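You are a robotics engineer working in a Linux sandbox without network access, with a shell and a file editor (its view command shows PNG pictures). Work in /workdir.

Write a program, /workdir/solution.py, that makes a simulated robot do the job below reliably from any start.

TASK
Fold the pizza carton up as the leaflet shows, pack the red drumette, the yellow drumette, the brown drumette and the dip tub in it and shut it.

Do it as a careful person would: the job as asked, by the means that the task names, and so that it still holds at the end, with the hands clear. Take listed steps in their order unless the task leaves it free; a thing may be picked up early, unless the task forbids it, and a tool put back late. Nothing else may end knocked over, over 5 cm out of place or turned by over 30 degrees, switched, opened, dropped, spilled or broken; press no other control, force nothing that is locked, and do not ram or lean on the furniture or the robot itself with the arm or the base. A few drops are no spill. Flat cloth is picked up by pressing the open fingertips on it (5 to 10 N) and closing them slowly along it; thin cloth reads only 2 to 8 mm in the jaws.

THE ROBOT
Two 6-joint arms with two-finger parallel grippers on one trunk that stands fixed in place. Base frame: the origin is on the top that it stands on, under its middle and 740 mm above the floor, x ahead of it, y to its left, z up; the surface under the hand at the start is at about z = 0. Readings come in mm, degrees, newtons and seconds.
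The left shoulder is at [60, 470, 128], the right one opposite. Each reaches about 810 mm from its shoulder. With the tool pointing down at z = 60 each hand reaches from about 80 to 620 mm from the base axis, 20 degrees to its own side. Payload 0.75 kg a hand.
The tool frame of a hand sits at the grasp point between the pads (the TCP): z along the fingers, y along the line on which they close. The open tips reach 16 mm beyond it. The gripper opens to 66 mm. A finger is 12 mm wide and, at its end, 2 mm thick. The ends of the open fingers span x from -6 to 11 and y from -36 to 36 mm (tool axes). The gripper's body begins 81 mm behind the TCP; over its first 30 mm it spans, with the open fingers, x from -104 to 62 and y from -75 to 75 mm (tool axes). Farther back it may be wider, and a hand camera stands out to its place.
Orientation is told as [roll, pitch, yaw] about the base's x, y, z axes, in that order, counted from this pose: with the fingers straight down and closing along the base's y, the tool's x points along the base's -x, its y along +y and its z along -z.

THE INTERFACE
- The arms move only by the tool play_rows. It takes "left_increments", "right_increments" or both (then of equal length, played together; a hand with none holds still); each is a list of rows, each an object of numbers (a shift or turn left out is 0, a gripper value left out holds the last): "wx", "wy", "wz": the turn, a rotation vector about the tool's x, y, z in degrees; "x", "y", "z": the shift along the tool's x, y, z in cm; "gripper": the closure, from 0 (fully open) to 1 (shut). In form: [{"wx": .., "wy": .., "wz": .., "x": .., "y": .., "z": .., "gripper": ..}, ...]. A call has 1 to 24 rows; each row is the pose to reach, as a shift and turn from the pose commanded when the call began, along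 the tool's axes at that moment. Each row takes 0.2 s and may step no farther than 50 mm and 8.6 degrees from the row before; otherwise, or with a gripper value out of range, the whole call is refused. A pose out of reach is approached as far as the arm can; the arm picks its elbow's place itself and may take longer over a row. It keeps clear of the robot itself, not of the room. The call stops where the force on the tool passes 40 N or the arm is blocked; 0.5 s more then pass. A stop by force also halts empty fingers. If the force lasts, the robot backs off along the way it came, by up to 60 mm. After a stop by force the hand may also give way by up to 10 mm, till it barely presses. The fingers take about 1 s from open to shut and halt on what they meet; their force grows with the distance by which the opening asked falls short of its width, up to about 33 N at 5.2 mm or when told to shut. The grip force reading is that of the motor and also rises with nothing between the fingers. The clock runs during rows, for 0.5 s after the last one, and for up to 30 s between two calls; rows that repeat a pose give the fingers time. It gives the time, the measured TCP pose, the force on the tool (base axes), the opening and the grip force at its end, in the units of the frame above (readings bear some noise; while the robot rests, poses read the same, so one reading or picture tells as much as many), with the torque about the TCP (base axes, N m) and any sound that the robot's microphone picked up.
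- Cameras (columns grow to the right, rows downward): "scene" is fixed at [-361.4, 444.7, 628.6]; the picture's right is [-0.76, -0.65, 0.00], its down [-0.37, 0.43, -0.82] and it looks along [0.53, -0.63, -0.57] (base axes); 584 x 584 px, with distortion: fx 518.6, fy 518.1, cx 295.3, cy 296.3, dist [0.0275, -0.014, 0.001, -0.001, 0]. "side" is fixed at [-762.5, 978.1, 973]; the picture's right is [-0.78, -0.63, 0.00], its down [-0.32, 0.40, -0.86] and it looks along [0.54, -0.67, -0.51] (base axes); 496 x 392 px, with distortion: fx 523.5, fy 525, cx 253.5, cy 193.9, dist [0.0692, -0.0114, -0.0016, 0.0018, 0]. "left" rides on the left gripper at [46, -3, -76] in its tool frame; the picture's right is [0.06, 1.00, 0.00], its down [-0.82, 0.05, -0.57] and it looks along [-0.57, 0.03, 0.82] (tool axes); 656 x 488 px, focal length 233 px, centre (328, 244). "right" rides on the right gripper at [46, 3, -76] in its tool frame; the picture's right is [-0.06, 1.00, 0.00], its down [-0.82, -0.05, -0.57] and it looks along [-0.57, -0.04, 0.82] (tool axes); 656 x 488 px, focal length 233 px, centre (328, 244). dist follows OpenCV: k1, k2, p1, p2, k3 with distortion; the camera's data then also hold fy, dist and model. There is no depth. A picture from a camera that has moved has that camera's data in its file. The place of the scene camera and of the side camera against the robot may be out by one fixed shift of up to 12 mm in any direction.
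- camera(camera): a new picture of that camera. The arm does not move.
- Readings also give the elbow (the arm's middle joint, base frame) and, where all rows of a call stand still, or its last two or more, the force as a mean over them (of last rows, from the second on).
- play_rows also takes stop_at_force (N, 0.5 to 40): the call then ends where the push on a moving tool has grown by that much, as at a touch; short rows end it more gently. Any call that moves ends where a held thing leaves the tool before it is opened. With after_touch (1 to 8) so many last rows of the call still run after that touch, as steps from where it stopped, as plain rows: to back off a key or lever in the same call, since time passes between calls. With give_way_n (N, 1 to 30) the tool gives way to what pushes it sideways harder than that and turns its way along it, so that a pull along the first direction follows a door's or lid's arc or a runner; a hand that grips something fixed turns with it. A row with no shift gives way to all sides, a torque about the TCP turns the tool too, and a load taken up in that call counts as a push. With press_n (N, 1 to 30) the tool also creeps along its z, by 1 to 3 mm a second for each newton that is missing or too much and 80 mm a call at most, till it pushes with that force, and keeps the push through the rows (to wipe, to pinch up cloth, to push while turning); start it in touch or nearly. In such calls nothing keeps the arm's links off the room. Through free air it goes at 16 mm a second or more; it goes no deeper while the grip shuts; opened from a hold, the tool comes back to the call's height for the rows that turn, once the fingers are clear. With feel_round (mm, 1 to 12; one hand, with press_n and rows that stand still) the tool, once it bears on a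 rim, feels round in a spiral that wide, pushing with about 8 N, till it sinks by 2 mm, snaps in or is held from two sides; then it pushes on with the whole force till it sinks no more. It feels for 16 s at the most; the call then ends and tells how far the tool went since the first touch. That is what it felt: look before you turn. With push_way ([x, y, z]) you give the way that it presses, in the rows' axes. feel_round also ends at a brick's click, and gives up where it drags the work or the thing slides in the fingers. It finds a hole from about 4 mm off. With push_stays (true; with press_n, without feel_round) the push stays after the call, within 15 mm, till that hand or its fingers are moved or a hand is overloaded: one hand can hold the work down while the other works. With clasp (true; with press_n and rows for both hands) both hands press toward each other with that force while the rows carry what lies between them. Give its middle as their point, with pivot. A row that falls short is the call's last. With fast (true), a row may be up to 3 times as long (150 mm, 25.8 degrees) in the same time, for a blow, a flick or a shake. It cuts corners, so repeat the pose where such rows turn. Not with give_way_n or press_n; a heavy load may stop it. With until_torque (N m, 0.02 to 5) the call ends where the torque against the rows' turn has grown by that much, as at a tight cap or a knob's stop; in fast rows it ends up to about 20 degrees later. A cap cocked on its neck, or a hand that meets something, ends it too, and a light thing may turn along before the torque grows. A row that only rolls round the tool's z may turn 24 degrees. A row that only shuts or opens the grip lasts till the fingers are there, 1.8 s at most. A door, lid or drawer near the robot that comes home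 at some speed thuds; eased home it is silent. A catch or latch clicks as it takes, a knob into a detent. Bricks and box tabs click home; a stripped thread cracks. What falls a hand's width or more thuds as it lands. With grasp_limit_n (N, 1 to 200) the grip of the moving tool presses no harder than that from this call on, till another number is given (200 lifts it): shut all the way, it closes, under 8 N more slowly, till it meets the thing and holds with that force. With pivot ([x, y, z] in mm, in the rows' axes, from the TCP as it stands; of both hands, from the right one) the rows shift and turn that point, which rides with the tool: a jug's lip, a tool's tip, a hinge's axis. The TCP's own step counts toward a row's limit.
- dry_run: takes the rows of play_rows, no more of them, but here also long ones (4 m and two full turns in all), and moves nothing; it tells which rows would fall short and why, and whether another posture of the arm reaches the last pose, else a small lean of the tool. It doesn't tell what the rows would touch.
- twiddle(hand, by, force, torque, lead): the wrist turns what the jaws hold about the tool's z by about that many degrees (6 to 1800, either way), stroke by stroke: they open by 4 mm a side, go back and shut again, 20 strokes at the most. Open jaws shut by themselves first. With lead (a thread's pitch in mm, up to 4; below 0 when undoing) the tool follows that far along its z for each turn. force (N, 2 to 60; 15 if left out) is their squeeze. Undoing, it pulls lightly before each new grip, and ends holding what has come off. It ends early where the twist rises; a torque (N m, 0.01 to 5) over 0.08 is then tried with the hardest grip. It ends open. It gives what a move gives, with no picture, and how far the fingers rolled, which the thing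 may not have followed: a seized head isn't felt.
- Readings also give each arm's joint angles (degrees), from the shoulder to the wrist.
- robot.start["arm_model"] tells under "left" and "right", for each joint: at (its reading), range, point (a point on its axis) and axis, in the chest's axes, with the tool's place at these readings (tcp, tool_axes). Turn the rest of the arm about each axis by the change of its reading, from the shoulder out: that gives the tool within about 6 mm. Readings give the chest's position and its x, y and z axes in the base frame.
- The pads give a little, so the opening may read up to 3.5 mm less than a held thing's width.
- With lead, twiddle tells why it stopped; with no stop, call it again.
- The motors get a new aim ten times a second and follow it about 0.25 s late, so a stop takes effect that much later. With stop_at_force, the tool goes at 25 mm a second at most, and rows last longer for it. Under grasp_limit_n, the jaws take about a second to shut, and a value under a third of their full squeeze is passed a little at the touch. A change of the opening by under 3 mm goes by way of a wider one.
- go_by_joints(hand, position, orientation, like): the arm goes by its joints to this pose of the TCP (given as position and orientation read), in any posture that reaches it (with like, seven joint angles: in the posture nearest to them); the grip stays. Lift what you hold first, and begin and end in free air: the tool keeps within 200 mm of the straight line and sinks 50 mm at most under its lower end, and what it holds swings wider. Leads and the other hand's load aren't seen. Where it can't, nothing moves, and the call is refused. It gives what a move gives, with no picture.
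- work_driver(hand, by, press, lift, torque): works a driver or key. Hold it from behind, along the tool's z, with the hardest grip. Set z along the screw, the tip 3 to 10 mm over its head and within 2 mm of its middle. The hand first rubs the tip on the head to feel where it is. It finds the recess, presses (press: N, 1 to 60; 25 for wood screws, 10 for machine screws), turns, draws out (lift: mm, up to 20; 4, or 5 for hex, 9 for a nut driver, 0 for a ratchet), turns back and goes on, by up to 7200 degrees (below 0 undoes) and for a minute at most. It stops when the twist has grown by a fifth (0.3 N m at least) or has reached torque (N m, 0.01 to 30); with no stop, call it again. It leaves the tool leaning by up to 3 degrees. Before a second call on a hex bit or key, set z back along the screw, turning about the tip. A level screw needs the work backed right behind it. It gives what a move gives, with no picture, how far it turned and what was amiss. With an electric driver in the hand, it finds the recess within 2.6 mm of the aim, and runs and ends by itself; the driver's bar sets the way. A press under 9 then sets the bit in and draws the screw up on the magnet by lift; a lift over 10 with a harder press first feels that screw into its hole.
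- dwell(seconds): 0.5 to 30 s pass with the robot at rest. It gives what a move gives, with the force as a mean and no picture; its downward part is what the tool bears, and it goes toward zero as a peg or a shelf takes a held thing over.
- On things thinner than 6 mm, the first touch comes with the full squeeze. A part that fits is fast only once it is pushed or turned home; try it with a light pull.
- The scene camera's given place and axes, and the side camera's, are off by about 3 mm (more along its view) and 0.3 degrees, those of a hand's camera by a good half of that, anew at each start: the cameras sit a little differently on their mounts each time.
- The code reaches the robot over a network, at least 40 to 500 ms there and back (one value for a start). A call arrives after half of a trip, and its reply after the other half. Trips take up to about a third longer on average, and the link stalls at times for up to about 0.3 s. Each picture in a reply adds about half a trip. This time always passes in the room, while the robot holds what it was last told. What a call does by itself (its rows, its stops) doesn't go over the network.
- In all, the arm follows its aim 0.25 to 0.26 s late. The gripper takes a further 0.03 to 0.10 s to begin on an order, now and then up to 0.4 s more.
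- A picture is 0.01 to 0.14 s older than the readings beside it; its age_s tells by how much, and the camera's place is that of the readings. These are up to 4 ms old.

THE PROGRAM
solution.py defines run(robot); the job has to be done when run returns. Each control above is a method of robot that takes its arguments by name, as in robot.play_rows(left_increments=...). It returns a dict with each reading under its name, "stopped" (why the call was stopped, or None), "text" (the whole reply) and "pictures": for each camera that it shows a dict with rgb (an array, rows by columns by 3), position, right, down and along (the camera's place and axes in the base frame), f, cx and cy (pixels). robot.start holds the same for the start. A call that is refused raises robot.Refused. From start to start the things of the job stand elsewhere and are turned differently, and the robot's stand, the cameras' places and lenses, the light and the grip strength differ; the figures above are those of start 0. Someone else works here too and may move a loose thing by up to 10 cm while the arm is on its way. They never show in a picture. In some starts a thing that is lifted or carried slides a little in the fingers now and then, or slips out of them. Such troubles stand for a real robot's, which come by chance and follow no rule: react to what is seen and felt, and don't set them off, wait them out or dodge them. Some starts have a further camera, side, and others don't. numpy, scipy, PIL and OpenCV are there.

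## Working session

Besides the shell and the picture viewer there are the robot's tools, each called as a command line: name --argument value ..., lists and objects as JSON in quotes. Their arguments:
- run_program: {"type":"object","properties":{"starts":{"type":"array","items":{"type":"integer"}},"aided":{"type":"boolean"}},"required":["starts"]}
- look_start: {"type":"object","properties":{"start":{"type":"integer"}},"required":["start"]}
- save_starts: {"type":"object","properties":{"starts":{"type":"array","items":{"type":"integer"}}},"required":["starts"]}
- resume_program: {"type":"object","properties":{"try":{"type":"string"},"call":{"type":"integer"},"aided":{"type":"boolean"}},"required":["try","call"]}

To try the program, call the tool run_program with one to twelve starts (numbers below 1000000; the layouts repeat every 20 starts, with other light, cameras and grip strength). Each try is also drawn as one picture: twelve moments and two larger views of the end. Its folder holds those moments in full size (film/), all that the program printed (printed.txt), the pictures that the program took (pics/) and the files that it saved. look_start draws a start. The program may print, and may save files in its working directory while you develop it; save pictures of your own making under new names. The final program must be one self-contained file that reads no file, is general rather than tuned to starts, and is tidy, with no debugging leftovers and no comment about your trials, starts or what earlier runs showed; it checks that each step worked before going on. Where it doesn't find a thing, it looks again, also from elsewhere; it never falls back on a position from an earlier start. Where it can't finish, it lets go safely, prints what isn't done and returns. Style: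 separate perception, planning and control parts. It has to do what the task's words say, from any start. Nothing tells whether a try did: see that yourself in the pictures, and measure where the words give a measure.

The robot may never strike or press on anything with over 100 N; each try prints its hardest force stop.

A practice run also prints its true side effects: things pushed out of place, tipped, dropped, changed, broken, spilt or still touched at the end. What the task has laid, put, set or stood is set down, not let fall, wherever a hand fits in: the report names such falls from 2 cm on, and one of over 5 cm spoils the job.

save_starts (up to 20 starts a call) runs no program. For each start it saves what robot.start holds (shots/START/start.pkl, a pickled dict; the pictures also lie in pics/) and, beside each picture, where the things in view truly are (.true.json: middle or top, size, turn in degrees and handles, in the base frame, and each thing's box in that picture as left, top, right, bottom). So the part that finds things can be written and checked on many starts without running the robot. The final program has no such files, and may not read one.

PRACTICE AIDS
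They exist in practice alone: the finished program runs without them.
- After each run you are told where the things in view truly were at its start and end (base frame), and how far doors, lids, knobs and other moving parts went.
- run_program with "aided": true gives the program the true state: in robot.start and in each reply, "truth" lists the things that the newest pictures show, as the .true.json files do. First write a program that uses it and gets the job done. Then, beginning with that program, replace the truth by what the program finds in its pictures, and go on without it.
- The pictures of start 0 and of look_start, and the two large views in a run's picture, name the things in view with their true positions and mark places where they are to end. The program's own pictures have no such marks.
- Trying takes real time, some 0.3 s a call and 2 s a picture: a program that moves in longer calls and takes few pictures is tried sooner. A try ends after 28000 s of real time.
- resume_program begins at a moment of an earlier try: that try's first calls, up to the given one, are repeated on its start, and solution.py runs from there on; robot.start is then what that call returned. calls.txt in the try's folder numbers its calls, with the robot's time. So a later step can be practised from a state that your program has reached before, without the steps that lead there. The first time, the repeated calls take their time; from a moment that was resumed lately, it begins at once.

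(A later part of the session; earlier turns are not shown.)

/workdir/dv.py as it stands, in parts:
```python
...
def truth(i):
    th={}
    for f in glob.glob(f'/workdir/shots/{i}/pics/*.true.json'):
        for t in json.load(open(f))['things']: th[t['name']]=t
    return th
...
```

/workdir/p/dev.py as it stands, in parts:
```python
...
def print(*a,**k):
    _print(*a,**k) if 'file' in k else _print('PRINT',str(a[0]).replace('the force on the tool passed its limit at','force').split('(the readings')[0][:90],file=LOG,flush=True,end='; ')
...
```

```bash
cd /workdir && cat p/n_skills.py
```

```text
# ======================================================================================
# Control: getting about, and moving the carton
# ======================================================================================

PARKING = {"left": pose((210, 330, 270), pointing(-40)), "right": pose((230, -620, 330), pointing(-40))}


class Worker:
    """The two arms and the eyes in their room."""

    def __init__(self, arms, eyes, planner):
        self.arms, self.eyes, self.planner, self.room, self.estimate = arms, eyes, planner, planner.room, arms.estimate
        self.angles = self.estimate.angles
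        self.parked = dict.fromkeys(HANDS, False)

    def move(self, hand, steps, **options):
        self.arms.move({hand: steps}, **options)

    def placed(self, steps):
        """Steps in the carton's frame, as steps in the room."""
        return [step._replace(pose=self.estimate.carton @ step.pose) for step in steps]

    def card(self):
        return apply(self.estimate.carton, carton_points(self.angles))

    def reach(self, hand, tool, opening=None, carrying=False):
        """Takes a hand through free air to a pose."""
        other, card = OTHER[hand], self.card()
        middles, radii = arm_balls(other, self.arms.goal(other), self.arms.arm[other].q)
        balls = np.vstack([middles, card]), np.r_[radii + 10, np.full(len(card), 4.0)]
        goal = joints_for(hand, tool)
        if joint_margin(goal) < 1:
            raise Trouble(f"the {hand} hand can't reach")
        route = self.room.route(hand, joints_for(hand, self.arms.goal(hand)), goal, balls)
        self.parked[hand] = False
        self.arms.follow(hand, [tool_pose(hand, q) for q in route], opening, carrying)

    def park(self, hand):
        if not self.parked[hand]:
            self.reach(hand, PARKING[hand])
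            self.parked[hand] = True

    def within_reach(self, hand, tool):
        """The pose, drawn towards the shoulder as far as the arm needs it."""
        home = SHOULDER[hand] - apply(tool, -HAND_LENGTH * Z)
        poses = (shifted(tool, back * home / norm(home)) for back in (0, 6, 12, 24, 48, -12, -24))
        return next((tool for tool in poses if joint_margin(self.estimate.joints(hand, tool)) > 2), self.arms.goal(hand))

    def rise(self, hand, height=70.0):
        self.move(hand, [Step(push=0), Step(self.within_reach(hand, shifted(self.arms.goal(hand), height * Z)))])

    def free_hands(self):
        for hand in HANDS:
            if apply(self.arms.goal(hand), FINGERTIP)[2] < 70:
                wider = min(FULL_OPENING, max(self.arms.reading(hand, "opening") + 12, 26))
                back = self.within_reach(hand, self.arms.goal(hand) @ pose(-25 * Z))
                self.move(hand, [Step(opening=wider, push=0), Step(), Step(back, speed=8)])
                self.rise(hand, 55)

    def rest_on(self, hand, down, force, spread=12, level=CARD):
        """Puts the fingertips down and presses."""
        self.arms.arm[hand].bearing = 0
        self.arms.land(hand, [Step(shifted(down, 40 * Z), spread), Step(shifted(down, 9 * Z)), Step(down, speed=3)], level)
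        self.move(hand, [Step(down, push=0.6 * force)])
        self.arms.bear(hand, force)

    def approach(self, option, opening):
        """Goes to an option's first pose and has a close look. Tells the option's poses as they are then."""
        self.reach(option.hand, option.tools(self.estimate.carton)[0], opening)
        self.eyes.check(option.hand)
        return option.tools(self.estimate.carton)

    def take_hold(self, hold):
        """Grips a standing wall."""
        above, down, *_ = self.approach(hold, 34)
        self.move(hold.hand, [Step(above), Step(down, speed=12), Step(opening=0), Step()], grasp_limit_n=200)

    def let_go(self, hand):
        back = self.within_reach(hand, self.arms.goal(hand) @ pose(-52 * Z))
        self.move(hand, [Step(opening=26, push=0), Step(back, speed=15)])

    def slide(self, places, hold):
        """Moves the carton over the table, through these places."""
        hand = hold.hand
        self.park(OTHER[hand])
        if hold.how == "rest":
            self.rest_on(hand, self.approach(hold, 50)[1], 12, 50)
        else:
            self.take_hold(hold)
        amiss = self.estimate.place - places[0]
        amiss[2] = wrap(amiss[2])
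        tools = hold.tools(flat_pose(places + np.linspace(amiss, 0, len(places))))[1:, 1]
        self.move(hand, [Step(tool, speed=14, spin=4) for tool in tools] + [Step()])
        if hold.how == "rest":
            self.rise(hand)
        else:
            self.let_go(hand)
        self.eyes.expect(places[-1], 6, 5 if hold.how == "rest" else 3)
        self.eyes.check(hand)

    def prepare(self, need_at, outlook):
        """Brings the carton to where a step can be done, and tells how."""
        for moves in range(10):
            points = carton_points(self.angles)
            plan = self.planner.plan(need_at(self.angles), self.estimate.place, points, outlook if moves < 5 else outlook // HOPELESS * HOPELESS)
            if plan is None:
                raise Trouble("there is no room for it")
            if len(plan.way) == 1:
                self.park(OTHER[plan.option.hand] if plan.helper is None else plan.option.hand)
                return plan
            self.slide(*self.planner.leg(plan.way, points, holds(self.angles)))
        raise Trouble("the carton doesn't come to where it is needed")


# ======================================================================================
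# Control: folding
# ======================================================================================


class Folder(Worker):
    """Folds the carton's panels."""

    def _meet_flat_edge(self, hand, pinch, width, opening):
        """Sets one fingertip on the card and the other against its edge, just off the table."""
        arms, arm, roll = self.arms, self.arms.arm[hand], -2.9

        def outer_height():
            return apply(arms.tool(hand), FINGERTIP - pinch.flip * arms.reading(hand, "opening") / 2 * Y)[2]

        arm.bearing = -pinch.flip
        arms.land(hand, [Step(pinch.outer(-5, arm.opening, width + 8, 12)), Step(pinch.outer(-5, opening, width + 8, 7), opening),
                         Step(pinch.outer(-5, opening, width + 8), speed=3)], 0.0)
        self.move(hand, [Step(pinch.outer(-5, opening, width - 5), push=6, speed=3)])
        table, arm.bearing = outer_height(), pinch.flip
        for _ in range(4):
            self.move(hand, [Step(pinch.inner(roll, opening, width - opening - 5), push=max(arm.push, 18), spin=1), Step()])
            arms.bear(hand, 26)
            hover = outer_height() - table
            if 0.12 < hover < 0.7:
                break
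            roll += 0.7 if hover <= 0.12 else -np.degrees((hover - 0.35) / opening)
        return roll, width - opening - 5

    def _meet_raised_edge(self, hand, pinch, width, angle, force):
        """Sets one fingertip into the crease, with the panel's edge next to the other finger."""
        arm, roll, x = self.arms.arm[hand], -1.5, -4.0
        opening = min(arm.opening - 3.5, width * (cos(angle) - 0.13 * sin(angle)) - x + 5)
        arm.bearing = pinch.flip
        self.arms.land(hand, [Step(pinch.inner(roll, arm.opening, x - 2, 14)), Step(pinch.inner(roll, opening, x, 9), opening),
                              Step(pinch.inner(roll, opening, x), speed=3)], CARD)
        self.move(hand, [Step(pinch.inner(roll, opening, x), push=0.55 * force)])
        self.arms.bear(hand, force)
        return roll, x

    def _roll_up(self, hand, pinch, roll, x, top, force):
        """Squeezes the panel's edge and rolls about the inner fingertip, then lets the panel go."""
        arms = self.arms
        self.move(hand, [Step(pinch.inner(roll, arms.arm[hand].opening - 3, x), 0), Step()], grasp_limit_n=13)
        opening, rolls = arms.reading(hand, "opening"), np.linspace(roll, top, int(np.ceil(top / 12)) + 1)[1:]
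        for roll in rolls:
            x -= 8 / len(rolls)
            self.move(hand, [Step(pinch.inner(roll, opening, x), push=arms.push_for(hand, force), spin=4)])
            before, opening = opening, arms.reading(hand, "opening")
            if opening < before - 10:
                break
        self.move(hand, [Step(push=0.4 * arms.arm[hand].push), Step(pinch.inner(roll, opening + 4, x, 6), opening + 4, 0),
                         Step(pinch.inner(roll, 66, x, 14), 66, speed=6),
                         Step(pinch.inner(0, 66, x + 10, 75))])

    def _fold_over(self, hand, pinch, x, top):
        """Shuts the fingers on a panel that stands half up and folds it over, so that it springs back less."""
        start = self.arms.arm[hand].opening
        shut = [Step(pinch.inner(-3, opening, x * opening / start, CARD + max(0, 18 - opening) * 0.8), opening - 3,
                     self.arms.arm[hand].push * (opening > 16)) for opening in np.linspace(start, 4, int(start / 5))[1:]]
        self.move(hand, shut + [Step(opening=0), Step()], grasp_limit_n=200)
        arc = [Step(astride(pinch.frame, pinch.flip, angle, 14)) for angle in np.linspace(90, top, 10)]
        self.move(hand, arc + [Step()])
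        self.move(hand, arc[::-1] + [Step(opening=26), Step(astride(pinch.frame, pinch.flip, 88, 85))])

    def _press_over(self, hand, pinch):
        """One fingertip pins the lid; the other lays a standing wing flat and lets it come back."""
        def step(x, z, pin=(-40, CARD), **how):
            outer, inner = np.array([x, 0, z]), np.array([pin[0], 0, pin[1]])
            return Step(pinch.frame @ between_tips(outer, inner, -pinch.flip, -Z), min(66, norm(outer - inner)), **how)

        self.arms.arm[hand].bearing = pinch.flip
        ready = step(26, 7, speed=3)
        self.arms.land(hand, [ready._replace(pose=shifted(ready.pose, 9 * Z), speed=20), ready], CARD)
        self.arms.bear(hand, 22)
        for tip in ((20, 20), (8, 27), (-5, 29), (-15, 26), (-22, 20), (-26, 13)):
            self.move(hand, [step(*tip, push=self.arms.push_for(hand, 26), spin=4)], grasp_limit_n=200)
        self.move(hand, [step(-26, 9, (-46, 5)), step(-25, 6, (-52, 7)), Step(), Step()])
        self.move(hand, [step(-26, 13, (-52, 12), push=0), step(-14, 30, (-52, 25)), step(8, 38, (-52, 35)), step(8, 90, (-52, 90))])

    def raise_panel(self, name, plan):
        """One stroke that leaves a panel higher than it was: the first ones lift its edge, the last folds it over."""
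        hand, (flip, along), width = plan.option.hand, plan.option.how, PANEL_WIDTH[name]
        self.approach(plan.option, 66 if self.angles[name] > 60 else min(66, width + 18))
        pinch, angle = Pinch(self.estimate.carton @ crease_frame(name, self.angles, along), flip), self.angles[name]
        if angle > 60:
            self._press_over(hand, pinch)
            folded, drift = 165, 2
        elif angle < 4:
            self._roll_up(hand, pinch, *self._meet_flat_edge(hand, pinch, width, width + 6), 23, 26)
            folded, drift = 29, 20
        elif angle < 32 or name == "flap":
            force = 24 if angle < 15 else 18
            self._roll_up(hand, pinch, *self._meet_raised_edge(hand, pinch, width, angle, force), 45, force)
            folded, drift = angle + 51, 12
        else:
            self._fold_over(hand, pinch, self._meet_raised_edge(hand, pinch, width, angle, 14)[1], 143)
            folded, drift = 135, 3
        self.eyes.expect(self.estimate.place - drift * pinch.frame[:3, 0], 8, 2, {name: springs_back_to(folded)})
        self.eyes.check(hand)

    def _hold(self, hold):
        self.take_hold(hold)
        self.move(hold.hand, [Step(hold.tools(self.estimate.carton)[-1], push=7, speed=5, spin=3)])

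    def fold_ear(self, name, plan):
        """One hand holds the carton while the other sweeps the ear round, well past square."""
        hand = plan.option.hand
        self._hold(plan.helper)
        self.approach(plan.option, 0)
        tools = leaning_home(hand, ear_arc(name, self.angles), *plan.option.how).tools(self.estimate.carton)
        self.move(hand, [Step(tool, speed=14) for tool in tools])
        self.let_go(OTHER[hand])
        self.eyes.expect(self.estimate.place, 3, 2, {name: 88 if "back" in name else 72})
        self.eyes.check(hand)

    def lift_front(self, _, plan):
        """One hand holds the carton and tips it for a moment, so that the other gets a finger under the front."""
        hand, holder = plan.option.hand, plan.helper.hand
        self._hold(plan.helper)
        self.eyes.expect(self.estimate.place, 2, 1, {plan.helper.how: 88})
        self.approach(plan.option, 60)
        above, ready, under, *arc = self.estimate.carton @ front_lift(*plan.option.how)
        held = self.arms.goal(holder)
        self.arms.move({hand: [Step(above), Step(ready, speed=10)], holder: [Step(shifted(held, 28 * Z), push=0, speed=8)]})
        self.move(hand, [Step(under, speed=7), Step()])
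        self.move(holder, [Step(shifted(held, 14 * Z), speed=8), Step(opening=10), Step(held, speed=8), Step(opening=0), Step(push=12)])
        self.move(hand, [Step(tool, speed=10) for tool in arc])
        self.rise(hand, 50)
        self.let_go(holder)
        self.eyes.expect(self.estimate.place, 6, 3, {"front wall": 46, "wall top": 33, plan.helper.how: 72})
        self.eyes.check(hand)

    def roll_front(self, _, plan):
        """One hand holds a side upright; the other rolls the inner wall over the ears and squeezes it home."""
        hand, how = plan.option.hand, plan.option.how
        self._hold(plan.helper)
        self.eyes.expect(self.estimate.place, 2, 1, {plan.helper.how: 88})
        self.approach(plan.option, 63)
        steps = self.placed(front_roll(self.angles, *how))
        self.arms.arm[hand].bearing = how[0]
        self.move(hand, steps[:7] + [Step()])
        self.move(hand, [step._replace(push=6) for step in steps[7:13]])
        self.move(hand, [step._replace(push=6, speed=4) for step in steps[13:]])
        self.move(hand, [Step(self.estimate.carton @ front_grip(*how, 8), 8, 0, speed=3), Step(opening=0), Step(), Step()],
                  grasp_limit_n=200)
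        self.let_go(hand)
        self.let_go(OTHER[hand])
        self.eyes.expect(self.estimate.place, 4, 2, dict.fromkeys((*FRONT, *SIDES, "left front ear", "right front ear"), 90))
        self.eyes.check(hand)

    def press_front(self, _, plan):
        """Presses on the wall top till the tabs click home."""
        hand = plan.option.hand
        above, down = self.approach(plan.option, 0)
        self.arms.arm[hand].bearing = 0
        self.move(hand, [Step(above), Step(shifted(down, 7 * Z)), Step(down, push=8, speed=3), Step()])
        self.arms.bear(hand, 29)
        self.rise(hand, 45)
        self.eyes.expect(self.estimate.place, 2, 1)
        self.eyes.check(hand)

    def raise_back(self, _, plan):
        """One hand pins the bottom while the other swings the back wall up, and the lid a little farther."""
        hand = plan.option.hand
        self.rest_on(OTHER[hand], self.approach(plan.helper, 12)[1], 11)
        self.approach(plan.option, 56)
        self.move(hand, [Step(tool, speed=16) for tool in self.estimate.carton @ back_lift(self.angles, *plan.option.how)])
        self.rise(hand, 50)
        self.let_go(OTHER[hand])
        self.eyes.expect(self.estimate.place, 6, 3, {"back wall": 30})
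        self.eyes.check(hand)


# ======================================================================================
# Control: carrying things, and shutting the lid
# ======================================================================================


class Packer(Folder):
    """Moves the loose things and shuts the carton."""

    def pick(self, name, hand, spun, grip):
        """Comes down in stages and looks again at each, as the thing may be moved meanwhile."""
        def tool():
            return self.eyes.things[name] @ pose(rot=turn(Z, spun)) @ grip

        def look():
            before = tool()
            self.eyes.spot(name, hand)
            if norm((tool() - before)[:3, 3]) > 14 or norm(rotvec(before[:3, :3].T @ tool()[:3, :3])) > 20:
                raise Trouble(f"the {name} is elsewhere now")

        self.reach(hand, shifted(tool(), CARRY_HEIGHT * Z), 66 if name == TUB else 54)
        look()
        self.move(hand, [Step(shifted(tool(), 38 * Z), speed=12), Step()])
        look()
        self.move(hand, [Step(shifted(tool(), 30 * Z), speed=9), Step(tool(), speed=9)], stop_at_force=20)
        self.move(hand, [Step(opening=0), Step(), Step()], grasp_limit_n=24)
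        if self.arms.reading(hand, "opening") < 20:
            raise Trouble(f"the {name} isn't in the fingers")
        self.eyes.taken(name)
        self.move(hand, [Step(shifted(tool(), CARRY_HEIGHT * Z), speed=14)], carrying=True)

    def put(self, name, hand, tool):
        wider = min(FULL_OPENING, self.arms.reading(hand, "opening") + 8)
        self.move(hand, [Step(shifted(tool, CARRY_HEIGHT * Z), speed=12), Step(shifted(tool, 10 * Z), speed=12),
                         Step(shifted(tool, -Z), speed=4), Step()], carrying=True)
        self.move(hand, [Step(opening=wider), Step(), Step(shifted(tool, CARRY_HEIGHT * Z), speed=12)])
        self.eyes.spot(name, hand)

    def pack(self, name, plan):
        hand = plan.option.hand
        self.pick(name, hand, *plan.option.how)
        self.reach(hand, plan.option.tools(self.estimate.carton)[0], carrying=True)
        self.eyes.check(hand)
        self.put(name, hand, plan.option.tools(self.estimate.carton)[1])

    def put_tub_aside(self, swept):
        found = tub_move(self.room, self.eyes.things[TUB], self.card(), swept)
        if found:
            (hand, spun, grip), tool = found
            self.park(OTHER[hand])
            self.pick(TUB, hand, spun, grip)
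            self.reach(hand, shifted(tool, CARRY_HEIGHT * Z), carrying=True)
            self.put(TUB, hand, tool)

    def drag_dish(self, goal):
        """Slides the dish to a point, with the fingertips on its floor."""
        def dish():
            return self.eyes.things["dish"]

        _, hand, tips = dish_drags(self.room, dish(), (goal - dish()[:3, 3])[None])[0]
        if hand is None:
            raise Trouble("no hand can move the dish")
        self.park(OTHER[hand])
        self.reach(hand, shifted(dish() @ tips, 75 * Z), 40)
        self.eyes.spot("dish", hand)
        self.rest_on(hand, dish() @ tips, 12, 40, DISH_FLOOR)
        self.move(hand, [Step(shifted(dish() @ tips, goal - dish()[:3, 3]), speed=12), Step()])
        self.rise(hand)
        self.eyes.spot("dish", hand)

    def shut(self, _, plan):
        """The rear hand swings the lid over and backs the carton while the front hand tucks the flap in."""
        rear, front = plan.option.hand, plan.helper.hand
        swing, back = lid_swing(self.angles, *plan.option.how)
        rest, take, tuck, press = flap_tuck(self.angles, *plan.helper.how)
        self.approach(plan.helper, 3)
        self.arms.arm[front].bearing = -plan.helper.how[1]
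        self.arms.land(front, self.placed(rest), 51.0)
        self.arms.bear(front, 16)
        self.reach(rear, self.placed(swing)[0].pose, 0)
        self.move(rear, self.placed(swing)[1:])
        self.move(front, [Step(push=0)] + self.placed(take)[:3])
        self.eyes.expect(self.estimate.place, 3, 1, {"back wall": 88, "lid": 60})
        self.eyes.check(front)
        self.move(front, self.placed(take)[3:])
        self.move(rear, self.placed(back))
        self.move(front, self.placed(tuck))
        self.move(front, self.placed(press) + [Step(push=6), Step()])
        self.rise(front)
        self.move(rear, self.placed(back)[-2:-4:-1])
        self.eyes.expect(self.estimate.place, 4, 2, {"back wall": 88, "lid": 90, "flap": 88})
        self.eyes.check(front)
```

```bash
cd /workdir && cat p/dev.py src/vis0.py src/vis1.py exp/h.py exp/full.py dv.py
```

```text
# ---------------------------------------------------------------- dev
LOG=open('log.txt','w')
def log(*a): print(*a,file=LOG,flush=True,end='; ')
_print=print
def print(*a,**k):
    _print(*a,**k) if 'file' in k else _print('PRINT',str(a[0]).replace('the force on the tool passed its limit at','force').split('(the readings')[0][:90],file=LOG,flush=True,end='; ')
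def f1(v): return '['+' '.join(f'{x:.1f}' for x in v)+']'
def f0(v): return '['+' '.join(f'{x:.0f}' for x in v)+']'
SHORT={'left side':'LS','right side':'RS','left front ear':'LFE','right front ear':'RFE','left back ear':'LBE','right back ear':'RBE','front wall':'FW','wall top':'WT','inner wall':'IW','back wall':'BW','lid':'LID','flap':'FL','left wing':'LW','right wing':'RW'}
LONG={v:k for k,v in SHORT.items()}
TRUE={k:'pizza carton '+{'flap':'lid flap','left wing':'left lid wing','right wing':'right lid wing'}.get(k,k) for k in SHORT}
class Spy:
    """robot wrapper that keeps the newest truth and counts calls"""
    def __init__(s,robot,n=0):
        s.r=robot; s.start=robot.start; s.Refused=robot.Refused; s.th={}; s.n=n; s.keep(robot.start)
    def keep(s,r):
        s.now={t['name']:t for t in r.get('truth') or []}; s.th.update(s.now); return r
    def __getattr__(s,k):
        def call(**a):
            r=getattr(s.r,k)(**a); s.n+=1
            extra={k:str(v)[:110] for k,v in r.items() if k not in('text','truth','pictures','time_s') and not k.startswith(('left_','right_','chest','left joints','right joints','stops so','stopped in')) and v}
            extra.pop('stopped',0)
            if extra: log('!',s.n,*extra.values())
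            return s.keep(r)
        return call
    def angles(s): return {k:s.th[v]['now'] for k,v in TRUE.items() if v in s.th}
    def place(s):
        t=s.th['pizza carton']; p=np.array([*t['centre'][:2],t['yaw']],float)
        A=[];B=[]
        for k,v in TRUE.items():
            if v in s.now and PANELS[k]['parent']=='bottom': A.append(PANELS[k]['crease'][:2,3]); B.append(s.now[v]['pivot'][:2])
        if len(A)==4:
            A=np.array(A);B=np.array(B,float); a=A-A.mean(0); b=B-B.mean(0)
            y=atan2((a[:,0]*b[:,1]-a[:,1]*b[:,0]).sum(),(a*b).sum()); p[2]+=np.clip(wrap(y-p[2]),-.5,.5); p[:2]+=np.clip(B.mean(0)-p[:2],-.5,.5)
        return p
    def tr(s):
        t=s.now.get('pizza carton'); o=''
        if t: o+=f"C{f0(t['centre'])} y{t['yaw']%360:.0f} "+(f"t{t['tilt']} " if t['tilt'] else '')
        return o+' '.join(f"{SHORT[k]}{s.now[v]['now']:.0f}" for k,v in TRUE.items() if v in s.now and abs(s.now[v]['now'])>1.5)
import pickle,base64
class Dev:
    def __init__(s,robot,state=None):
        s.robot=Spy(robot)
        if state is None:
            s.est=Estimate(robot.start); s.arms=Arms(s.robot,s.est); s.est.x[24:]=s.robot.place(); s.est.cov[24:,24:]=np.diag([.2,.2,.05])
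        else:
            n,e,arm,reply,th,s.job=pickle.loads(base64.b64decode(state)); s.robot.n=n; s.robot.th={**th,**s.robot.th}
            s.est=Estimate.__new__(Estimate); s.est.__dict__=e; s.arms=Arms.__new__(Arms); s.arms.robot=s.robot; s.arms.estimate=s.est; s.arms.reply=reply; s.arms.arm={}
            for h in HANDS: s.arms.arm[h]=Arm.__new__(Arm); s.arms.arm[h].__dict__=arm[h]
    def mark(s,name,quiet=False):
        reply={k:v for k,v in s.arms.reply.items() if k not in('pictures','truth','text')}
        open(f'state_{name}.txt','w').write(base64.b64encode(pickle.dumps((s.robot.n,s.est.__dict__,{h:a.__dict__ for h,a in s.arms.arm.items()},reply,s.robot.th,([x.name for x in s.w.done],s.w.dish_home,s.w.parked,s.arms.clicks)))).decode()); quiet or log('MARK',name,s.robot.n)
    def restore(s):
        names,s.w.dish_home,s.w.parked,s.arms.clicks=s.job; st={x.name:x for g in s.w.planner.groups for x in g}; s.w.done=[st[n] for n in names]
    def cam(s,c='scene'): return s.robot.camera(camera=c)['pictures'][c]
    def look(s,h):
        pic=s.cam(h); e=s.est; q=joints_for(h,read_camera(pic)@inv(e.mount[h])); f=lambda x: inv(e.camera(h,q,x))@flat_pose(x[24:])
        T=f(e.x); about=inv(e.mount[h])[:3,3]
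        def diff(T2): D=T2@inv(T); return np.r_[apply(D,about)-about,rotvec(D[:3,:3])]
        H=np.stack([diff(f(e.x+0.01*v))/0.01 for v in np.eye(27)],1)
        T2,qual,n,info=OLD['align'](OLD['View'](pic),T,np.sqrt(np.diag(H@e.cov@H.T))+[1,1,1,.4,.4,.4],about)
        if T2 is None or qual<.3: log('look failed',qual); return
        e.update(H,diff(T2),info['cov']+np.diag([.4,.4,.4,.15,.15,.15])**2); log(f'look{h[0]} q{qual:.2f} n{n:.0f}')
    def state(s,h):
        Ci=inv(s.est.carton); T=s.arms.tool(h); G=s.arms.goal(h); rd=lambda k:s.arms.reading(h,k)
        return f"{h[0].upper()}{f0(apply(Ci@T,FINGERTIP))} e{f0(Ci[:3,:3]@(T[:3,3]-G[:3,3]))} F{f0(Ci[:3,:3]@rd('wrist_force'))} o{rd('opening')} g{rd('gripper_force'):.0f}"
import numpy as np, cv2
from scipy.spatial.transform import Rotation as Rot
CARD=3.0
def mirror(pts): return [(-x,y) for x,y in pts]
def _panels():
    P={}
    def add(n,parent,hinge,axis,poly): P[n]=dict(parent=parent,hinge=np.array([*hinge,CARD/2]),axis=np.array(axis,float),poly=np.array(poly,float))
    def rect(x,y0,y1): return [(-x,y0),(x,y0),(x,y1),(-x,y1)]
    add('base',None,(0,0),(1,0,0),rect(91.5,-86.5,86.5))
    for s,k in((1,'R'),(-1,'L')):
        m=(lambda p:p) if s>0 else mirror
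        add(k+'S','base',(s*91.5,0),(0,-s,0),m([(91.5,-83.2),(139.5,-83.2),(139.5,83.2),(91.5,83.2)]))
        add(k+'FE',k+'S',(0,-83.2),(-1,0,0),m([(94.5,-83.2),(138.5,-83.2),(138.5,-121),(129,-142),(94.5,-142)]))
        add(k+'BE',k+'S',(0,83.2),(1,0,0),m([(94.5,83.2),(138.5,83.2),(138.5,119),(129,138.5),(94.5,138.5)]))
    add('FW','base',(0,-86.5),(-1,0,0),rect(91.5,-134.5,-86.5))
    add('WT','FW',(0,-134.5),(-1,0,0),rect(88,-141.2,-134.5))
    add('IW','WT',(0,-141.2),(-1,0,0),rect(88,-186.5,-141.2))
    add('BW','base',(0,86.5),(1,0,0),rect(91.5,86.5,134.5))
    add('LID','BW',(0,134.5),(1,0,0),rect(86.5,134.5,298.3))
    add('FL','LID',(0,298.3),(1,0,0),[(-82,298.3),(82,298.3),(71,336),(-71,336)])
    for s,k in((1,'R'),(-1,'L')):
        m=(lambda p:p) if s>0 else mirror
        add(k+'W','LID',(s*86.5,0),(0,-s,0),m([(86.5,141),(98,146),(112,162),(124,186),(124,278),(86.5,294)]))
    return P
PANELS=_panels()
def panel_frames(angles):
    """4x4 place of every panel (flat-blank coordinates -> carton frame)."""
    F={}
    for n,p in PANELS.items():
        if p['parent'] is None: F[n]=np.eye(4); continue
        T=np.eye(4); a=np.radians(angles.get(n,0.))
        if a:
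            k=p['axis']; K=np.array([[0,-k[2],k[1]],[k[2],0,-k[0]],[-k[1],k[0],0]])
            T[:3,:3]=np.eye(3)+np.sin(a)*K+(1-np.cos(a))*K@K; T[:3,3]=p['hinge']-T[:3,:3]@p['hinge']
        F[n]=F[p['parent']]@T
    return F
def _marks():
    M=[]
    def line(panel,kind,a,b,inward=None):
        a,b=np.array(a,float),np.array(b,float); n=max(1,round(np.linalg.norm(b-a)/24))
        for i in range(n): M.append((panel,kind,a+(b-a)*i/n,a+(b-a)*(i+1)/n))
    def rim(panel,pts):
        c=PANELS[panel]['poly'].mean(0)
        for a,b in zip(pts[:-1],pts[1:]):
            d=np.subtract(b,a); e=c-a
            line(panel,'rim',*((a,b) if d[0]*e[1]-d[1]*e[0]>0 else (b,a)))
    for s,k in((1,'R'),(-1,'L')):
        m=(lambda p:p) if s>0 else mirror
        line('base','crease',(s*91.5,-78),(s*91.5,78))
        line(k+'S','crease',(s*97,-83.2),(s*136,-83.2)); line(k+'S','crease',(s*97,83.2),(s*136,83.2))
        line('LID','crease',(s*86.5,148),(s*86.5,290))
        line('base','slot',(s*34,-79.3),(s*67,-79.3))
        line('FW','slit',(s*93,-88),(s*93,-133)); line('BW','slit',(s*93,88),(s*93,133))
        rim(k+'S',m([(139.5,-82),(139.5,82)]))
        rim(k+'FE',m([(138.5,-85),(138.5,-121),(129,-142),(96,-142)]))
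        rim(k+'BE',m([(138.5,85),(138.5,119),(129,138.5),(108,138.5)]))
        rim('IW',m([(88,-146),(88,-186.5),(69,-186.5)])); rim('IW',m([(65,-189.5),(34,-189.5)]))
        rim(k+'W',m([(112,162),(124,186),(124,278),(88,293.4)]))
        rim('FL',m([(82,300),(71,336)]))
    rim('IW',[(-30,-186.5),(30,-186.5)]); rim('FL',[(-70,336),(70,336)])
    line('base','crease',(-28,-86.5),(28,-86.5)); line('base','crease',(-88,86.5),(88,86.5))
    line('WT','double',(-85,-137.85),(85,-137.85))
    line('BW','crease',(-84,134.5),(84,134.5)); line('LID','crease',(-80,298.3),(80,298.3))
    return M
MARKS=_marks()
class View:
    def __init__(s,pic):
        s.pic=pic
        f=cv2.GaussianBlur(pic['rgb'].astype(np.float32),(0,0),0.7)+3
        L=np.log(f); s.grey=L.mean(2); s.chroma=(L[...,0]-L[...,1])-0.15*(L[...,1]-L[...,2])
        warm=(L[...,0]-L[...,2]>0.25)&(f[...,0]>40)
        s.level=np.median(s.grey[warm]) if warm.sum()>500 else np.median(s.grey)
        dark=(s.grey<s.level-0.85).astype(np.uint8)
        dark=cv2.morphologyEx(dark,cv2.MORPH_OPEN,np.ones((9,9),np.uint8))
        s.clear=1-cv2.dilate(dark,np.ones((7,7),np.uint8)).astype(np.float32)
        s.T=np.eye(4); s.T[:3,:3]=np.c_[pic['right'],pic['down'],pic['along']]; s.T[:3,:3]=Rot.from_matrix(s.T[:3,:3]).as_matrix(); s.T[:3,3]=pic['position']
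    def pix(s,P):
        p=s.pic; z=np.maximum(P[...,2],5); x=P[...,0]/z; y=P[...,1]/z
        if 'dist' in p:
            k1,k2,p1,p2,k3=p['dist']; r2=np.minimum(x*x+y*y,1.5); k=1+k1*r2+k2*r2*r2+k3*r2**3
            x,y=x*k+2*p1*x*y+p2*(r2+2*x*x), y*k+p1*(r2+2*y*y)+2*p2*x*y
        return np.stack([p['f']*x+p['cx']-0.5,p.get('fy',p['f'])*y+p['cy']-0.5],-1)
def se3(v,about=np.zeros(3)):
    T=np.eye(4); T[:3,:3]=Rot.from_rotvec(v[3:6],degrees=True).as_matrix(); T[:3,3]=v[:3]+about-T[:3,:3]@about; return T
def xf(T,P): return P@T[:3,:3].T+T[:3,3]
from scipy.ndimage import gaussian_filter1d, map_coordinates, maximum_filter1d
def responses(view,A,B,Q,kinds,reach):
    """A,B ends of marks, Q 1 mm inward of the middle (camera frame)."""
    a,b,q=view.pix(A),view.pix(B),view.pix(Q); mid=view.pix((A+B)/2)
    d=b-a; ln=np.linalg.norm(d,axis=1); n=np.c_[-d[:,1],d[:,0]]/np.maximum(ln,1e-6)[:,None]
    sc=((q-mid)*n).sum(1); n*=np.sign(sc)[:,None]; sc=np.abs(sc)
    pad=14; off=np.arange(-reach-pad,reach+pad+0.01,0.5); t=np.linspace(0.05,0.95,12)
    G=a[:,None,None]+d[:,None,None]*t[None,:,None,None]+n[:,None,None]*off[None,None,:,None]
    N=len(A); gx,gy=[G[...,i].reshape(N*12,-1).astype(np.float32) for i in(0,1)]
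    get=lambda im,mode=cv2.BORDER_REPLICATE: cv2.remap(im,gx,gy,cv2.INTER_LINEAR,borderMode=mode).reshape(N,12,-1).mean(1)
    grey,chroma,clear=get(view.grey),get(view.chroma),get(view.clear,cv2.BORDER_CONSTANT)
    R=np.zeros_like(grey); sm=lambda x,sg,o=0: gaussian_filter1d(x,2*sg,order=o,mode='nearest')
    for i,k in enumerate(kinds):
        if k=='rim':
            c=-sm(chroma[i],1.5,1)*2*1.5*2.5/0.035; g=np.abs(sm(grey[i],1.0,1))*2*2.5/0.10
            r=np.tanh(np.maximum(c,0))*(0.7+0.3*np.tanh(g))
        else:
            w={'crease':1.8,'double':4.0,'slit':1.0,'slot':2.0}[k]; sg=np.clip(w*sc[i],1.0,6)
            v=sm(grey[i],sg); sh=int(round(2*2.2*sg)); l=np.roll(v,sh)-v; rr=np.roll(v,-sh)-v
            r=np.tanh(np.maximum(np.minimum(l,rr)*0.6+0.2*(l+rr)*(np.minimum(l,rr)>0),0)/{'crease':0.06,'double':0.05,'slit':0.15,'slot':0.25}[k])
            r*={'crease':0.8,'double':0.6,'slit':1.3,'slot':1.5}[k]
        R[i]=r
    ok=(-maximum_filter1d(-clear,9,axis=1))>0.9
    R=np.where(ok,R,0)[:,2*pad:-2*pad]; ok=ok[:,2*pad:-2*pad]
    w=np.clip(ln/14,0,1)*(A[:,2]>15)*(B[:,2]>15)*(sc>0.12)
    return mid,n,R*w[:,None],ok*w[:,None]
def align(view,T,sig,about,rng=np.random.default_rng(0),stages=((36,3.0,1500),(14,1.5,300),(6,0.7,0),(4,0.5,0))):
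    """T: carton->camera."""
    A=np.array([[*m[2],CARD] for m in MARKS]); B=np.array([[*m[3],CARD] for m in MARKS]); kinds=[m[1] for m in MARKS]
    D=(B-A)/np.linalg.norm(B-A,axis=1)[:,None]; Mid=(A+B)/2; Q=Mid+np.c_[-D[:,1],D[:,0],0*D[:,0]]
    x=np.zeros(6); place=lambda x: se3(x*sig,about)@T
    for reach,blur,nh in stages:
        Tx=place(x)
        mid,n,R,ok=responses(view,xf(Tx,A),xf(Tx,B),xf(Tx,Q),kinds,reach)
        J=np.stack([((view.pix(xf(place(x+0.01*e),Mid))-mid)*n).sum(1)/0.01 for e in np.eye(6)],1)
        use=ok.max(1)>0; J,R,ok=J[use],R[use],ok[use]
        if len(J)<5: return None,0,0,None
        off=np.arange(-reach,reach+0.01,0.5)
        R=R+(ok.max(1,keepdims=True)-ok)*0.15
        H=np.vstack([np.zeros(6),rng.normal(size=(nh,6))*(1 if reach>20 else 0.25)])
        for bl,keep in((blur*2,60),(blur,12),(blur/2,1)):
            Rb=gaussian_filter1d(R,2*bl,axis=1,mode='nearest'); rows=np.arange(len(J))
            def score(H): return Rb[rows,np.clip(np.rint((H@J.T+reach)*2).astype(int),0,len(off)-1)].sum(1)-0.25*((H+x)**2).sum(1)
            H=H[np.argsort(-score(H))[:keep*2 if keep>1 else 4]]
            for it in range(8):
                e=H@J.T; K=np.exp(-0.5*((off[None,None]-e[...,None])/(bl+0.3))**2)*R[None]**2
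                w=K.sum(2); tgt=(K*off).sum(2)/(w+1e-9); w=w/((bl+0.3)*5); w=w/(w+0.1)/(0.5+0.3*bl)**2
                Hs=np.einsum('hn,ni,nj->hij',w,J,J)+np.eye(6)
                H=np.linalg.solve(Hs,((w*tgt)@J-x)[...,None])[...,0]
            o=np.argsort(-score(H))[:keep]; H=H[o]; Hs=Hs[o]; w=w[o]; res=(tgt-H[:1]@J.T)[o]
        x=x+H[0]
    idx=np.clip(np.rint((H[0]@J.T+reach)*2).astype(int),0,len(off)-1)
    seen=ok[rows,idx]; q=(R[rows,idx]*(seen>0)).sum()/max(seen.sum(),1)
    return place(x),q,seen.sum(),dict(cov=np.linalg.inv(Hs[0])*np.outer(sig,sig),x=x,use=np.nonzero(use)[0],res=res[0],w=w[0],J=J)
def draw(view,T,angles={},s=2):
    im=cv2.resize(np.clip(view.pic['rgb']*(150/np.exp(view.level)),0,255).astype(np.uint8),None,fx=s,fy=s,interpolation=cv2.INTER_CUBIC)
    F=panel_frames(angles)
    for n,p in PANELS.items():
        P=np.c_[p['poly'],np.full(len(p['poly']),CARD)]
        for a,b in zip(P,np.roll(P,1,0)):
            L=xf(T@F[n],np.linspace(a,b,max(2,int(np.linalg.norm(a-b)/4)))); L=L[L[:,2]>10]
            for u,v in (view.pix(L)+0.5)*s-0.5:
                if 0<u<im.shape[1] and 0<v<im.shape[0]: cv2.circle(im,(int(round(u)),int(round(v))),1,(0,0,255),-1)
    return im
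class TrueEyes:
    """truth instead of sight; takes the same pictures and records them"""
    def __init__(s,d,room): s.d=d; s.room=room; s.last=[]; s.set={}; s.held=None; s.exp=None; s.nrec=0
    def furnish(s):
        for n,k in(('leaflet','leaflet'),('oblong dish','dish'),(TUB,TUB)):
            t=s.d.robot.th.get(n)
            if not t: continue
            pl=(*t['centre'][:2],t['yaw'] if n!=TUB else 0,s.held==n or n==TUB and t['foot_top_z'][0]>1)
            if k in s.set and norm(np.subtract(pl,s.set[k]))<2 and pl[3]==s.set[k][3]: continue
            s.set[k]=pl
            s.room.set(k,*([] if pl[3] else [easel(pl[:3],t['size']) if k=='leaflet' else block(pl,(125,200,34)) if k=='dish' else post(pl,27,34)]))
    def record(s,cams,what):
        d=s.d; pics={}; now={}
        for c in cams: p=d.cam(c); now.update(d.robot.now); pics[c]={**p,'rgb':cv2.imencode('.png',p['rgb'])[1].tobytes()}
        d.robot.now=now
        pickle.dump(dict(n=d.robot.n,what=what,pics=pics,x=d.est.x.copy(),cov=d.est.cov.copy(),mount=d.est.mount,before=dict(d.est.angles),exp=s.exp,place=d.robot.place(),angles=d.robot.angles(),live=list(now),
            things={n:t for n,t in d.robot.th.items() if 'carton' not in n},q={h:d.arms.joints(h) for h in HANDS},opening={h:d.arms.reading(h,'opening') for h in HANDS}),open(f'rec_{d.robot.n:04d}.pkl','wb')); s.exp=None
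    def check(s,hand):
        d=s.d; s.record((hand,'scene'),'check'); d.est.x[24:]=d.robot.place(); d.est.x[26]%=360; d.est.angles.update(d.robot.angles()); s.furnish()
        t=d.robot.tr().replace(' -','_-').split(); ch=[x for x in t if x not in s.last]; key=lambda x:x.rstrip('-0123456789') if x[0]!='C' else 'C'
        ch=[x for x in ch if x[0] not in 'Cy' and not x.endswith(']') and not any(key(y)==key(x) and abs(float(y[len(key(y)):] or 0)-float(x[len(key(x)):] or 0))<7 for y in s.last)]
        if ch: log(d.robot.n,*ch)
        s.last=t+[x for x in s.last if not any(key(y)==key(x) for y in t)]; d.mark(d.robot.n,True)
    @property
    def things(s): return {('dish' if 'dish' in n else n):pose([*t['centre'][:2],t['foot_top_z'][0]],turn(Z,t['yaw'] if n!=TUB else 0)) for n,t in s.d.robot.th.items() if n in BERTHS or 'dish' in n}
    def taken(s,name): s.held=name; s.furnish()
    def spot(s,name,hand):
        s.held=None; s.record((hand,'scene'),name); t=s.d.robot.th['oblong dish' if name=='dish' else name]; s.furnish(); log(s.d.robot.n,name[:3],f0(t['centre']),t['yaw'],t['tilt'] or '')
    def expect(s,place,mm,deg,angles={}): s.exp=(place,mm,deg,{**(s.exp[3] if s.exp else {}),**angles})
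def short(n): return ''.join(x[0] for x in n.split()).upper() if ' ' in n else n
def worker(d):
    room=Room(); w=Job(d.arms,TrueEyes(d,room),room); w.eyes.furnish(); d.w=w
    plan0=Planner.plan; said=[None]
    def plan(*a):
        p=plan0(*a)
        t='none' if p is None else f">{f0(p.way[-1])}" if len(p.way)>1 else f"{p.option.hand[0]}{str(p.option.how if not isinstance(p.option.how,tuple) else [x for x in p.option.how if np.isscalar(x)]).replace(' ','')} {short(p.helper.how) if p.helper and isinstance(p.helper.how,str) else ''}"
        if t!=said[0]: log('plan',t,f'{p.ease:.2f}' if p and p.ease<.7 else '')
        said[0]=t; return p
    Planner.plan=plan
    return w
def calibrate(d,w):
    for h in HANDS[::-1]:
        for yaw0 in (0,-70,70):
            opts=[leaning_home(h,[(x,y,110)],yaw0+dy,lean,cost=abs(dy)+abs(y)/8) for x in(-60,0,60,-120) for y in(60,0,-60,-120,-180,-240,-300) for dy in(0,-25,25) for lean in(0,20,35)]
            C=d.est.carton; best=None
            for o in opts:
                T=o.tools(C); e=w.room.ease(h,T[None])[0]
                if e<.7: continue
                cam=inv(T[0]@d.est.mount[h]); P=apply(cam@C,carton_points({})); n=((P[:,2]>0)&(np.abs(P[:,0])<1.3*P[:,2])&(P[:,1]<.15*P[:,2])&(P[:,1]>-P[:,2]))@(200/np.maximum(norm(P,axis=1),200))**2
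                if best is None or n-o.cost/4>best[0]: best=n-o.cost/4,T[0]
            if best: w.reach(h,best[1]); d.look(h)
        w.park(h)
def trace_all(d,test=lambda paths:True,only=None):
    mv=d.arms.move
    def move(paths,**k):
        r=mv(paths,**k)
        if test(paths):
            t=d.robot.tr()
            if only: t=' '.join(x for x in t.replace(' -','_-').split() if x.startswith(only))
            log(d.robot.n,' '.join(d.state(h)+f' p{d.arms.arm[h].push:.0f}' for h in paths),'|',t)
        return r
    d.arms.move=move
def low(d): return lambda paths: any(apply(d.arms.tool(h),FINGERTIP)[2]<45 for h in paths)
def fine(d,w,keep,n=2,least=3,cam='scene'):
    mv=w.move
    def move(h,steps,**k):
        if len(steps)<least: return mv(h,steps,**k)
        for i in range(0,len(steps),n):
            mv(h,steps[i:i+n],**k)
            if cam: d.cam(cam)
            log(d.robot.n,d.state(h),'|',*[x for x in d.robot.tr().replace(' -','_-').split() if x.startswith(keep)])
    w.move=move
import traceback,time
def run(robot):
    t0=time.time(); d=Dev(robot,STATE)
    if 'side' in robot.start['pictures']: d.cam('side')
    w=worker(d)
    try:
        if STATE: d.restore()
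        else: calibrate(d,w); w.eyes.check('right'); w.make_room()
        w.run()
    except Trouble as t: log('END',t)
    except Exception: log(traceback.format_exc()[-900:])
    log('done',[short(x.name) for x in w.done][-1:],d.robot.n,f'{time.time()-t0:.0f}s cpu {time.process_time():.0f}')
import json,pickle,glob,numpy as np,cv2
def truth(i):
    th={}
    for f in glob.glob(f'/workdir/shots/{i}/pics/*.true.json'):
        for t in json.load(open(f))['things']: th[t['name']]=t
    return th
def start(i): return pickle.load(open(f'/workdir/shots/{i}/start.pkl','rb'))
def loadpic(f):
    p=json.load(open(f[:-4]+'.json')); p={k:(np.array(v) if isinstance(v,list) else v) for k,v in p.items()}
    p['rgb']=cv2.imread(f)[:,:,::-1].copy(); return p
def proj(p,P):
    P=np.asarray(P,float); d=P-p['position']
    z=d@p['along']; x=d@p['right']/z; y=d@p['down']/z
    if 'dist' in p:
        k1,k2,p1,p2,k3=p['dist']; r2=x*x+y*y; k=1+k1*r2+k2*r2*r2+k3*r2**3
        x,y=x*k+2*p1*x*y+p2*(r2+2*x*x), y*k+p1*(r2+2*y*y)+2*p2*x*y
    return np.stack([p['f']*x+p['cx'],p.get('fy',p['f'])*y+p['cy']],-1)
def rect(p,c,yaw,xr,yr,s,z=3):
    xs=np.arange(xr[0],xr[1],1/s); ys=np.arange(yr[1],yr[0],-1/s)
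    X,Y=np.meshgrid(xs,ys); a=np.radians(yaw)
    P=np.stack([c[0]+X*np.cos(a)-Y*np.sin(a),c[1]+X*np.sin(a)+Y*np.cos(a),0*X+z],-1)
    uv=proj(p,P).astype(np.float32)
    return cv2.remap(p['rgb'],uv[...,0],uv[...,1],cv2.INTER_CUBIC)
def save(f,im): cv2.imwrite(f,np.ascontiguousarray(im[:,:,::-1]))
```

```bash
cd /workdir && cat mont.py && ls runs/083_start4/rec_* | wc -l && ls runs/084_start*/rec_* | wc -l && python3 mont.py 4 0.66 shots/{0,3,6,9,13,14,15,19}/pics/000_scene.png; ls shots/0/pics; python3 -c "
from dv import *
for k,t in truth(0).items(): print(k,{a:b for a,b in t.items() if a not in('name','box')}) if 'carton ' not in k else 0
"
```

```text
import sys
from PIL import Image, ImageDraw
def mont(files,out,cols=2,scale=1.0):
    ims=[Image.open(f).convert('RGB') for f in files]
    w=int(max(i.width for i in ims)*scale); h=int(max(i.height for i in ims)*scale)
    rows=(len(ims)+cols-1)//cols
    W=Image.new('RGB',(w*cols,h*rows))
    for k,(im,f) in enumerate(zip(ims,files)):
        im=im.resize((int(im.width*scale),int(im.height*scale)),Image.LANCZOS)
        ImageDraw.Draw(im).text((3,3),f.split('/')[-1][:-4],fill=(255,255,0))
        W.paste(im,(w*(k%cols),h*(k//cols)))
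    W.save(out)
if __name__=='__main__':
    mont(sys.argv[3:],'/workdir/tmp/m.png',int(sys.argv[1]),float(sys.argv[2]))
95
665
000_left.json
000_left.png
000_left.true.json
000_right.json
000_right.png
000_right.true.json
000_scene.json
000_scene.png
000_scene.true.json
000_side.json
000_side.png
000_side.true.json
pizza carton {'centre': [32.0, -186.0, 2.0], 'size': [183.0, 173.0, 3.0], 'yaw': 175.0, 'tilt': 0, 'foot_top_z': [0.0, 3.0]}
red drumette {'centre': [246.0, 200.0, 18.0], 'size': [82.0, 37.0, 28.0], 'yaw': 30.0, 'tilt': 0, 'foot_top_z': [4.0, 32.0]}
yellow drumette {'centre': [281.0, 148.0, 19.0], 'size': [82.0, 37.0, 29.0], 'yaw': -148.0, 'tilt': 0, 'foot_top_z': [4.0, 33.0]}
brown drumette {'centre': [315.0, 98.0, 18.0], 'size': [82.0, 36.0, 28.0], 'yaw': 38.0, 'tilt': 0, 'foot_top_z': [4.0, 32.0]}
dip tub {'centre': [302.0, -92.0, 17.0], 'size': [52.0, 52.0, 33.0], 'yaw': 98.0, 'tilt': 0, 'foot_top_z': [0.0, 33.0]}
leaflet {'centre': [476.0, -276.0, 133.0], 'size': [420.0, 193.0, 265.0], 'yaw': -93.0, 'tilt': 0, 'foot_top_z': [0.0, 265.0]}
oblong dish {'centre': [281.0, 149.0, 6.0], 'size': [125.0, 200.0, 12.0], 'yaw': 34.0, 'tilt': 0, 'foot_top_z': [0.0, 12.0]}
```

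View /workdir/tmp/m.png

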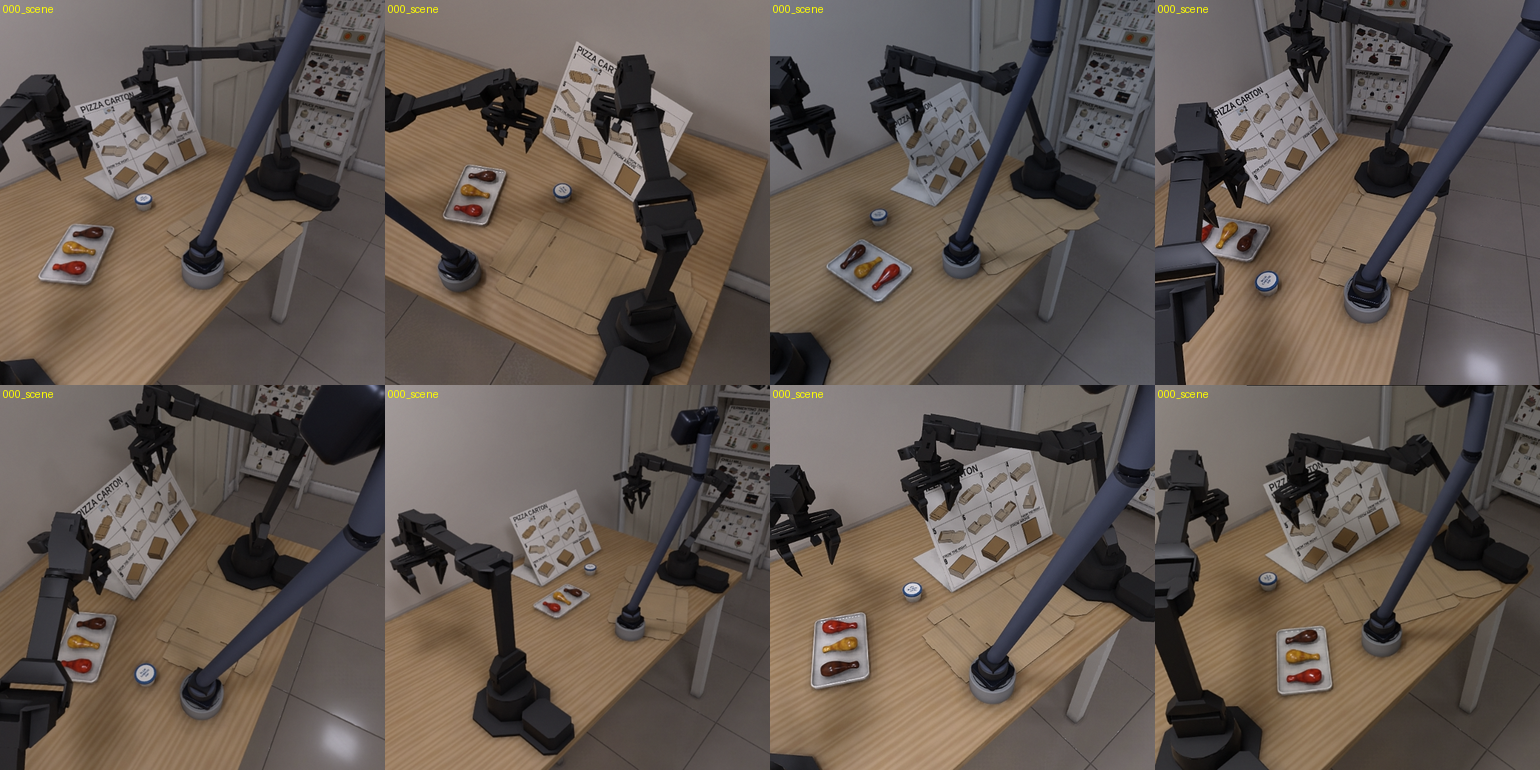

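```bash
cd /workdir && cat > rec.py <<'E'
import pickle,glob,numpy as np,cv2
def recs(run): return sorted(glob.glob(f'/workdir/runs/{run}/rec_*.pkl'))
def load(f):
    r=pickle.load(open(f,'rb'))
    for p in r['pics'].values(): p['rgb']=cv2.imdecode(np.frombuffer(p['rgb'],np.uint8),1)
    r['hand']=[k for k in r['pics'] if k!='scene'][0]
    return r
def sheet(ims,cols,scale=1,out='/workdir/tmp/m.png',labels=None):
    ims=[cv2.resize(np.clip(i,0,255).astype(np.uint8),None,fx=scale,fy=scale,interpolation=cv2.INTER_AREA if scale<1 else cv2.INTER_CUBIC) for i in ims]
    h=max(i.shape[0] for i in ims); w=max(i.shape[1] for i in ims); rows=(len(ims)+cols-1)//cols
    W=np.zeros((rows*h,cols*w,3),np.uint8)
    for k,i in enumerate(ims):
        if i.ndim==2: i=np.dstack([i]*3)
        i=np.ascontiguousarray(i)
        if labels: cv2.putText(i,str(labels[k]),(3,13),0,.45,(255,255,0),1)
        W[k//cols*h:k//cols*h+i.shape[0],k%cols*w:k%cols*w+i.shape[1]]=i
    cv2.imwrite(out,W[:,:,::-1])
E
python3 -c "
from rec import *
R=[load(f) for f in recs('083_start4')]
print(len(R)); print(R[0]['pics']['right'].keys())
R=R[::3][:20]
sheet([r['pics'][r['hand']]['rgb'] for r in R],4,.6,labels=[(r['n'],r['hand'],r['what']) for r in R])
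"
```

```text
95
dict_keys(['position', 'right', 'down', 'along', 'f', 'cx', 'cy', 'age_s', 'rgb'])
```

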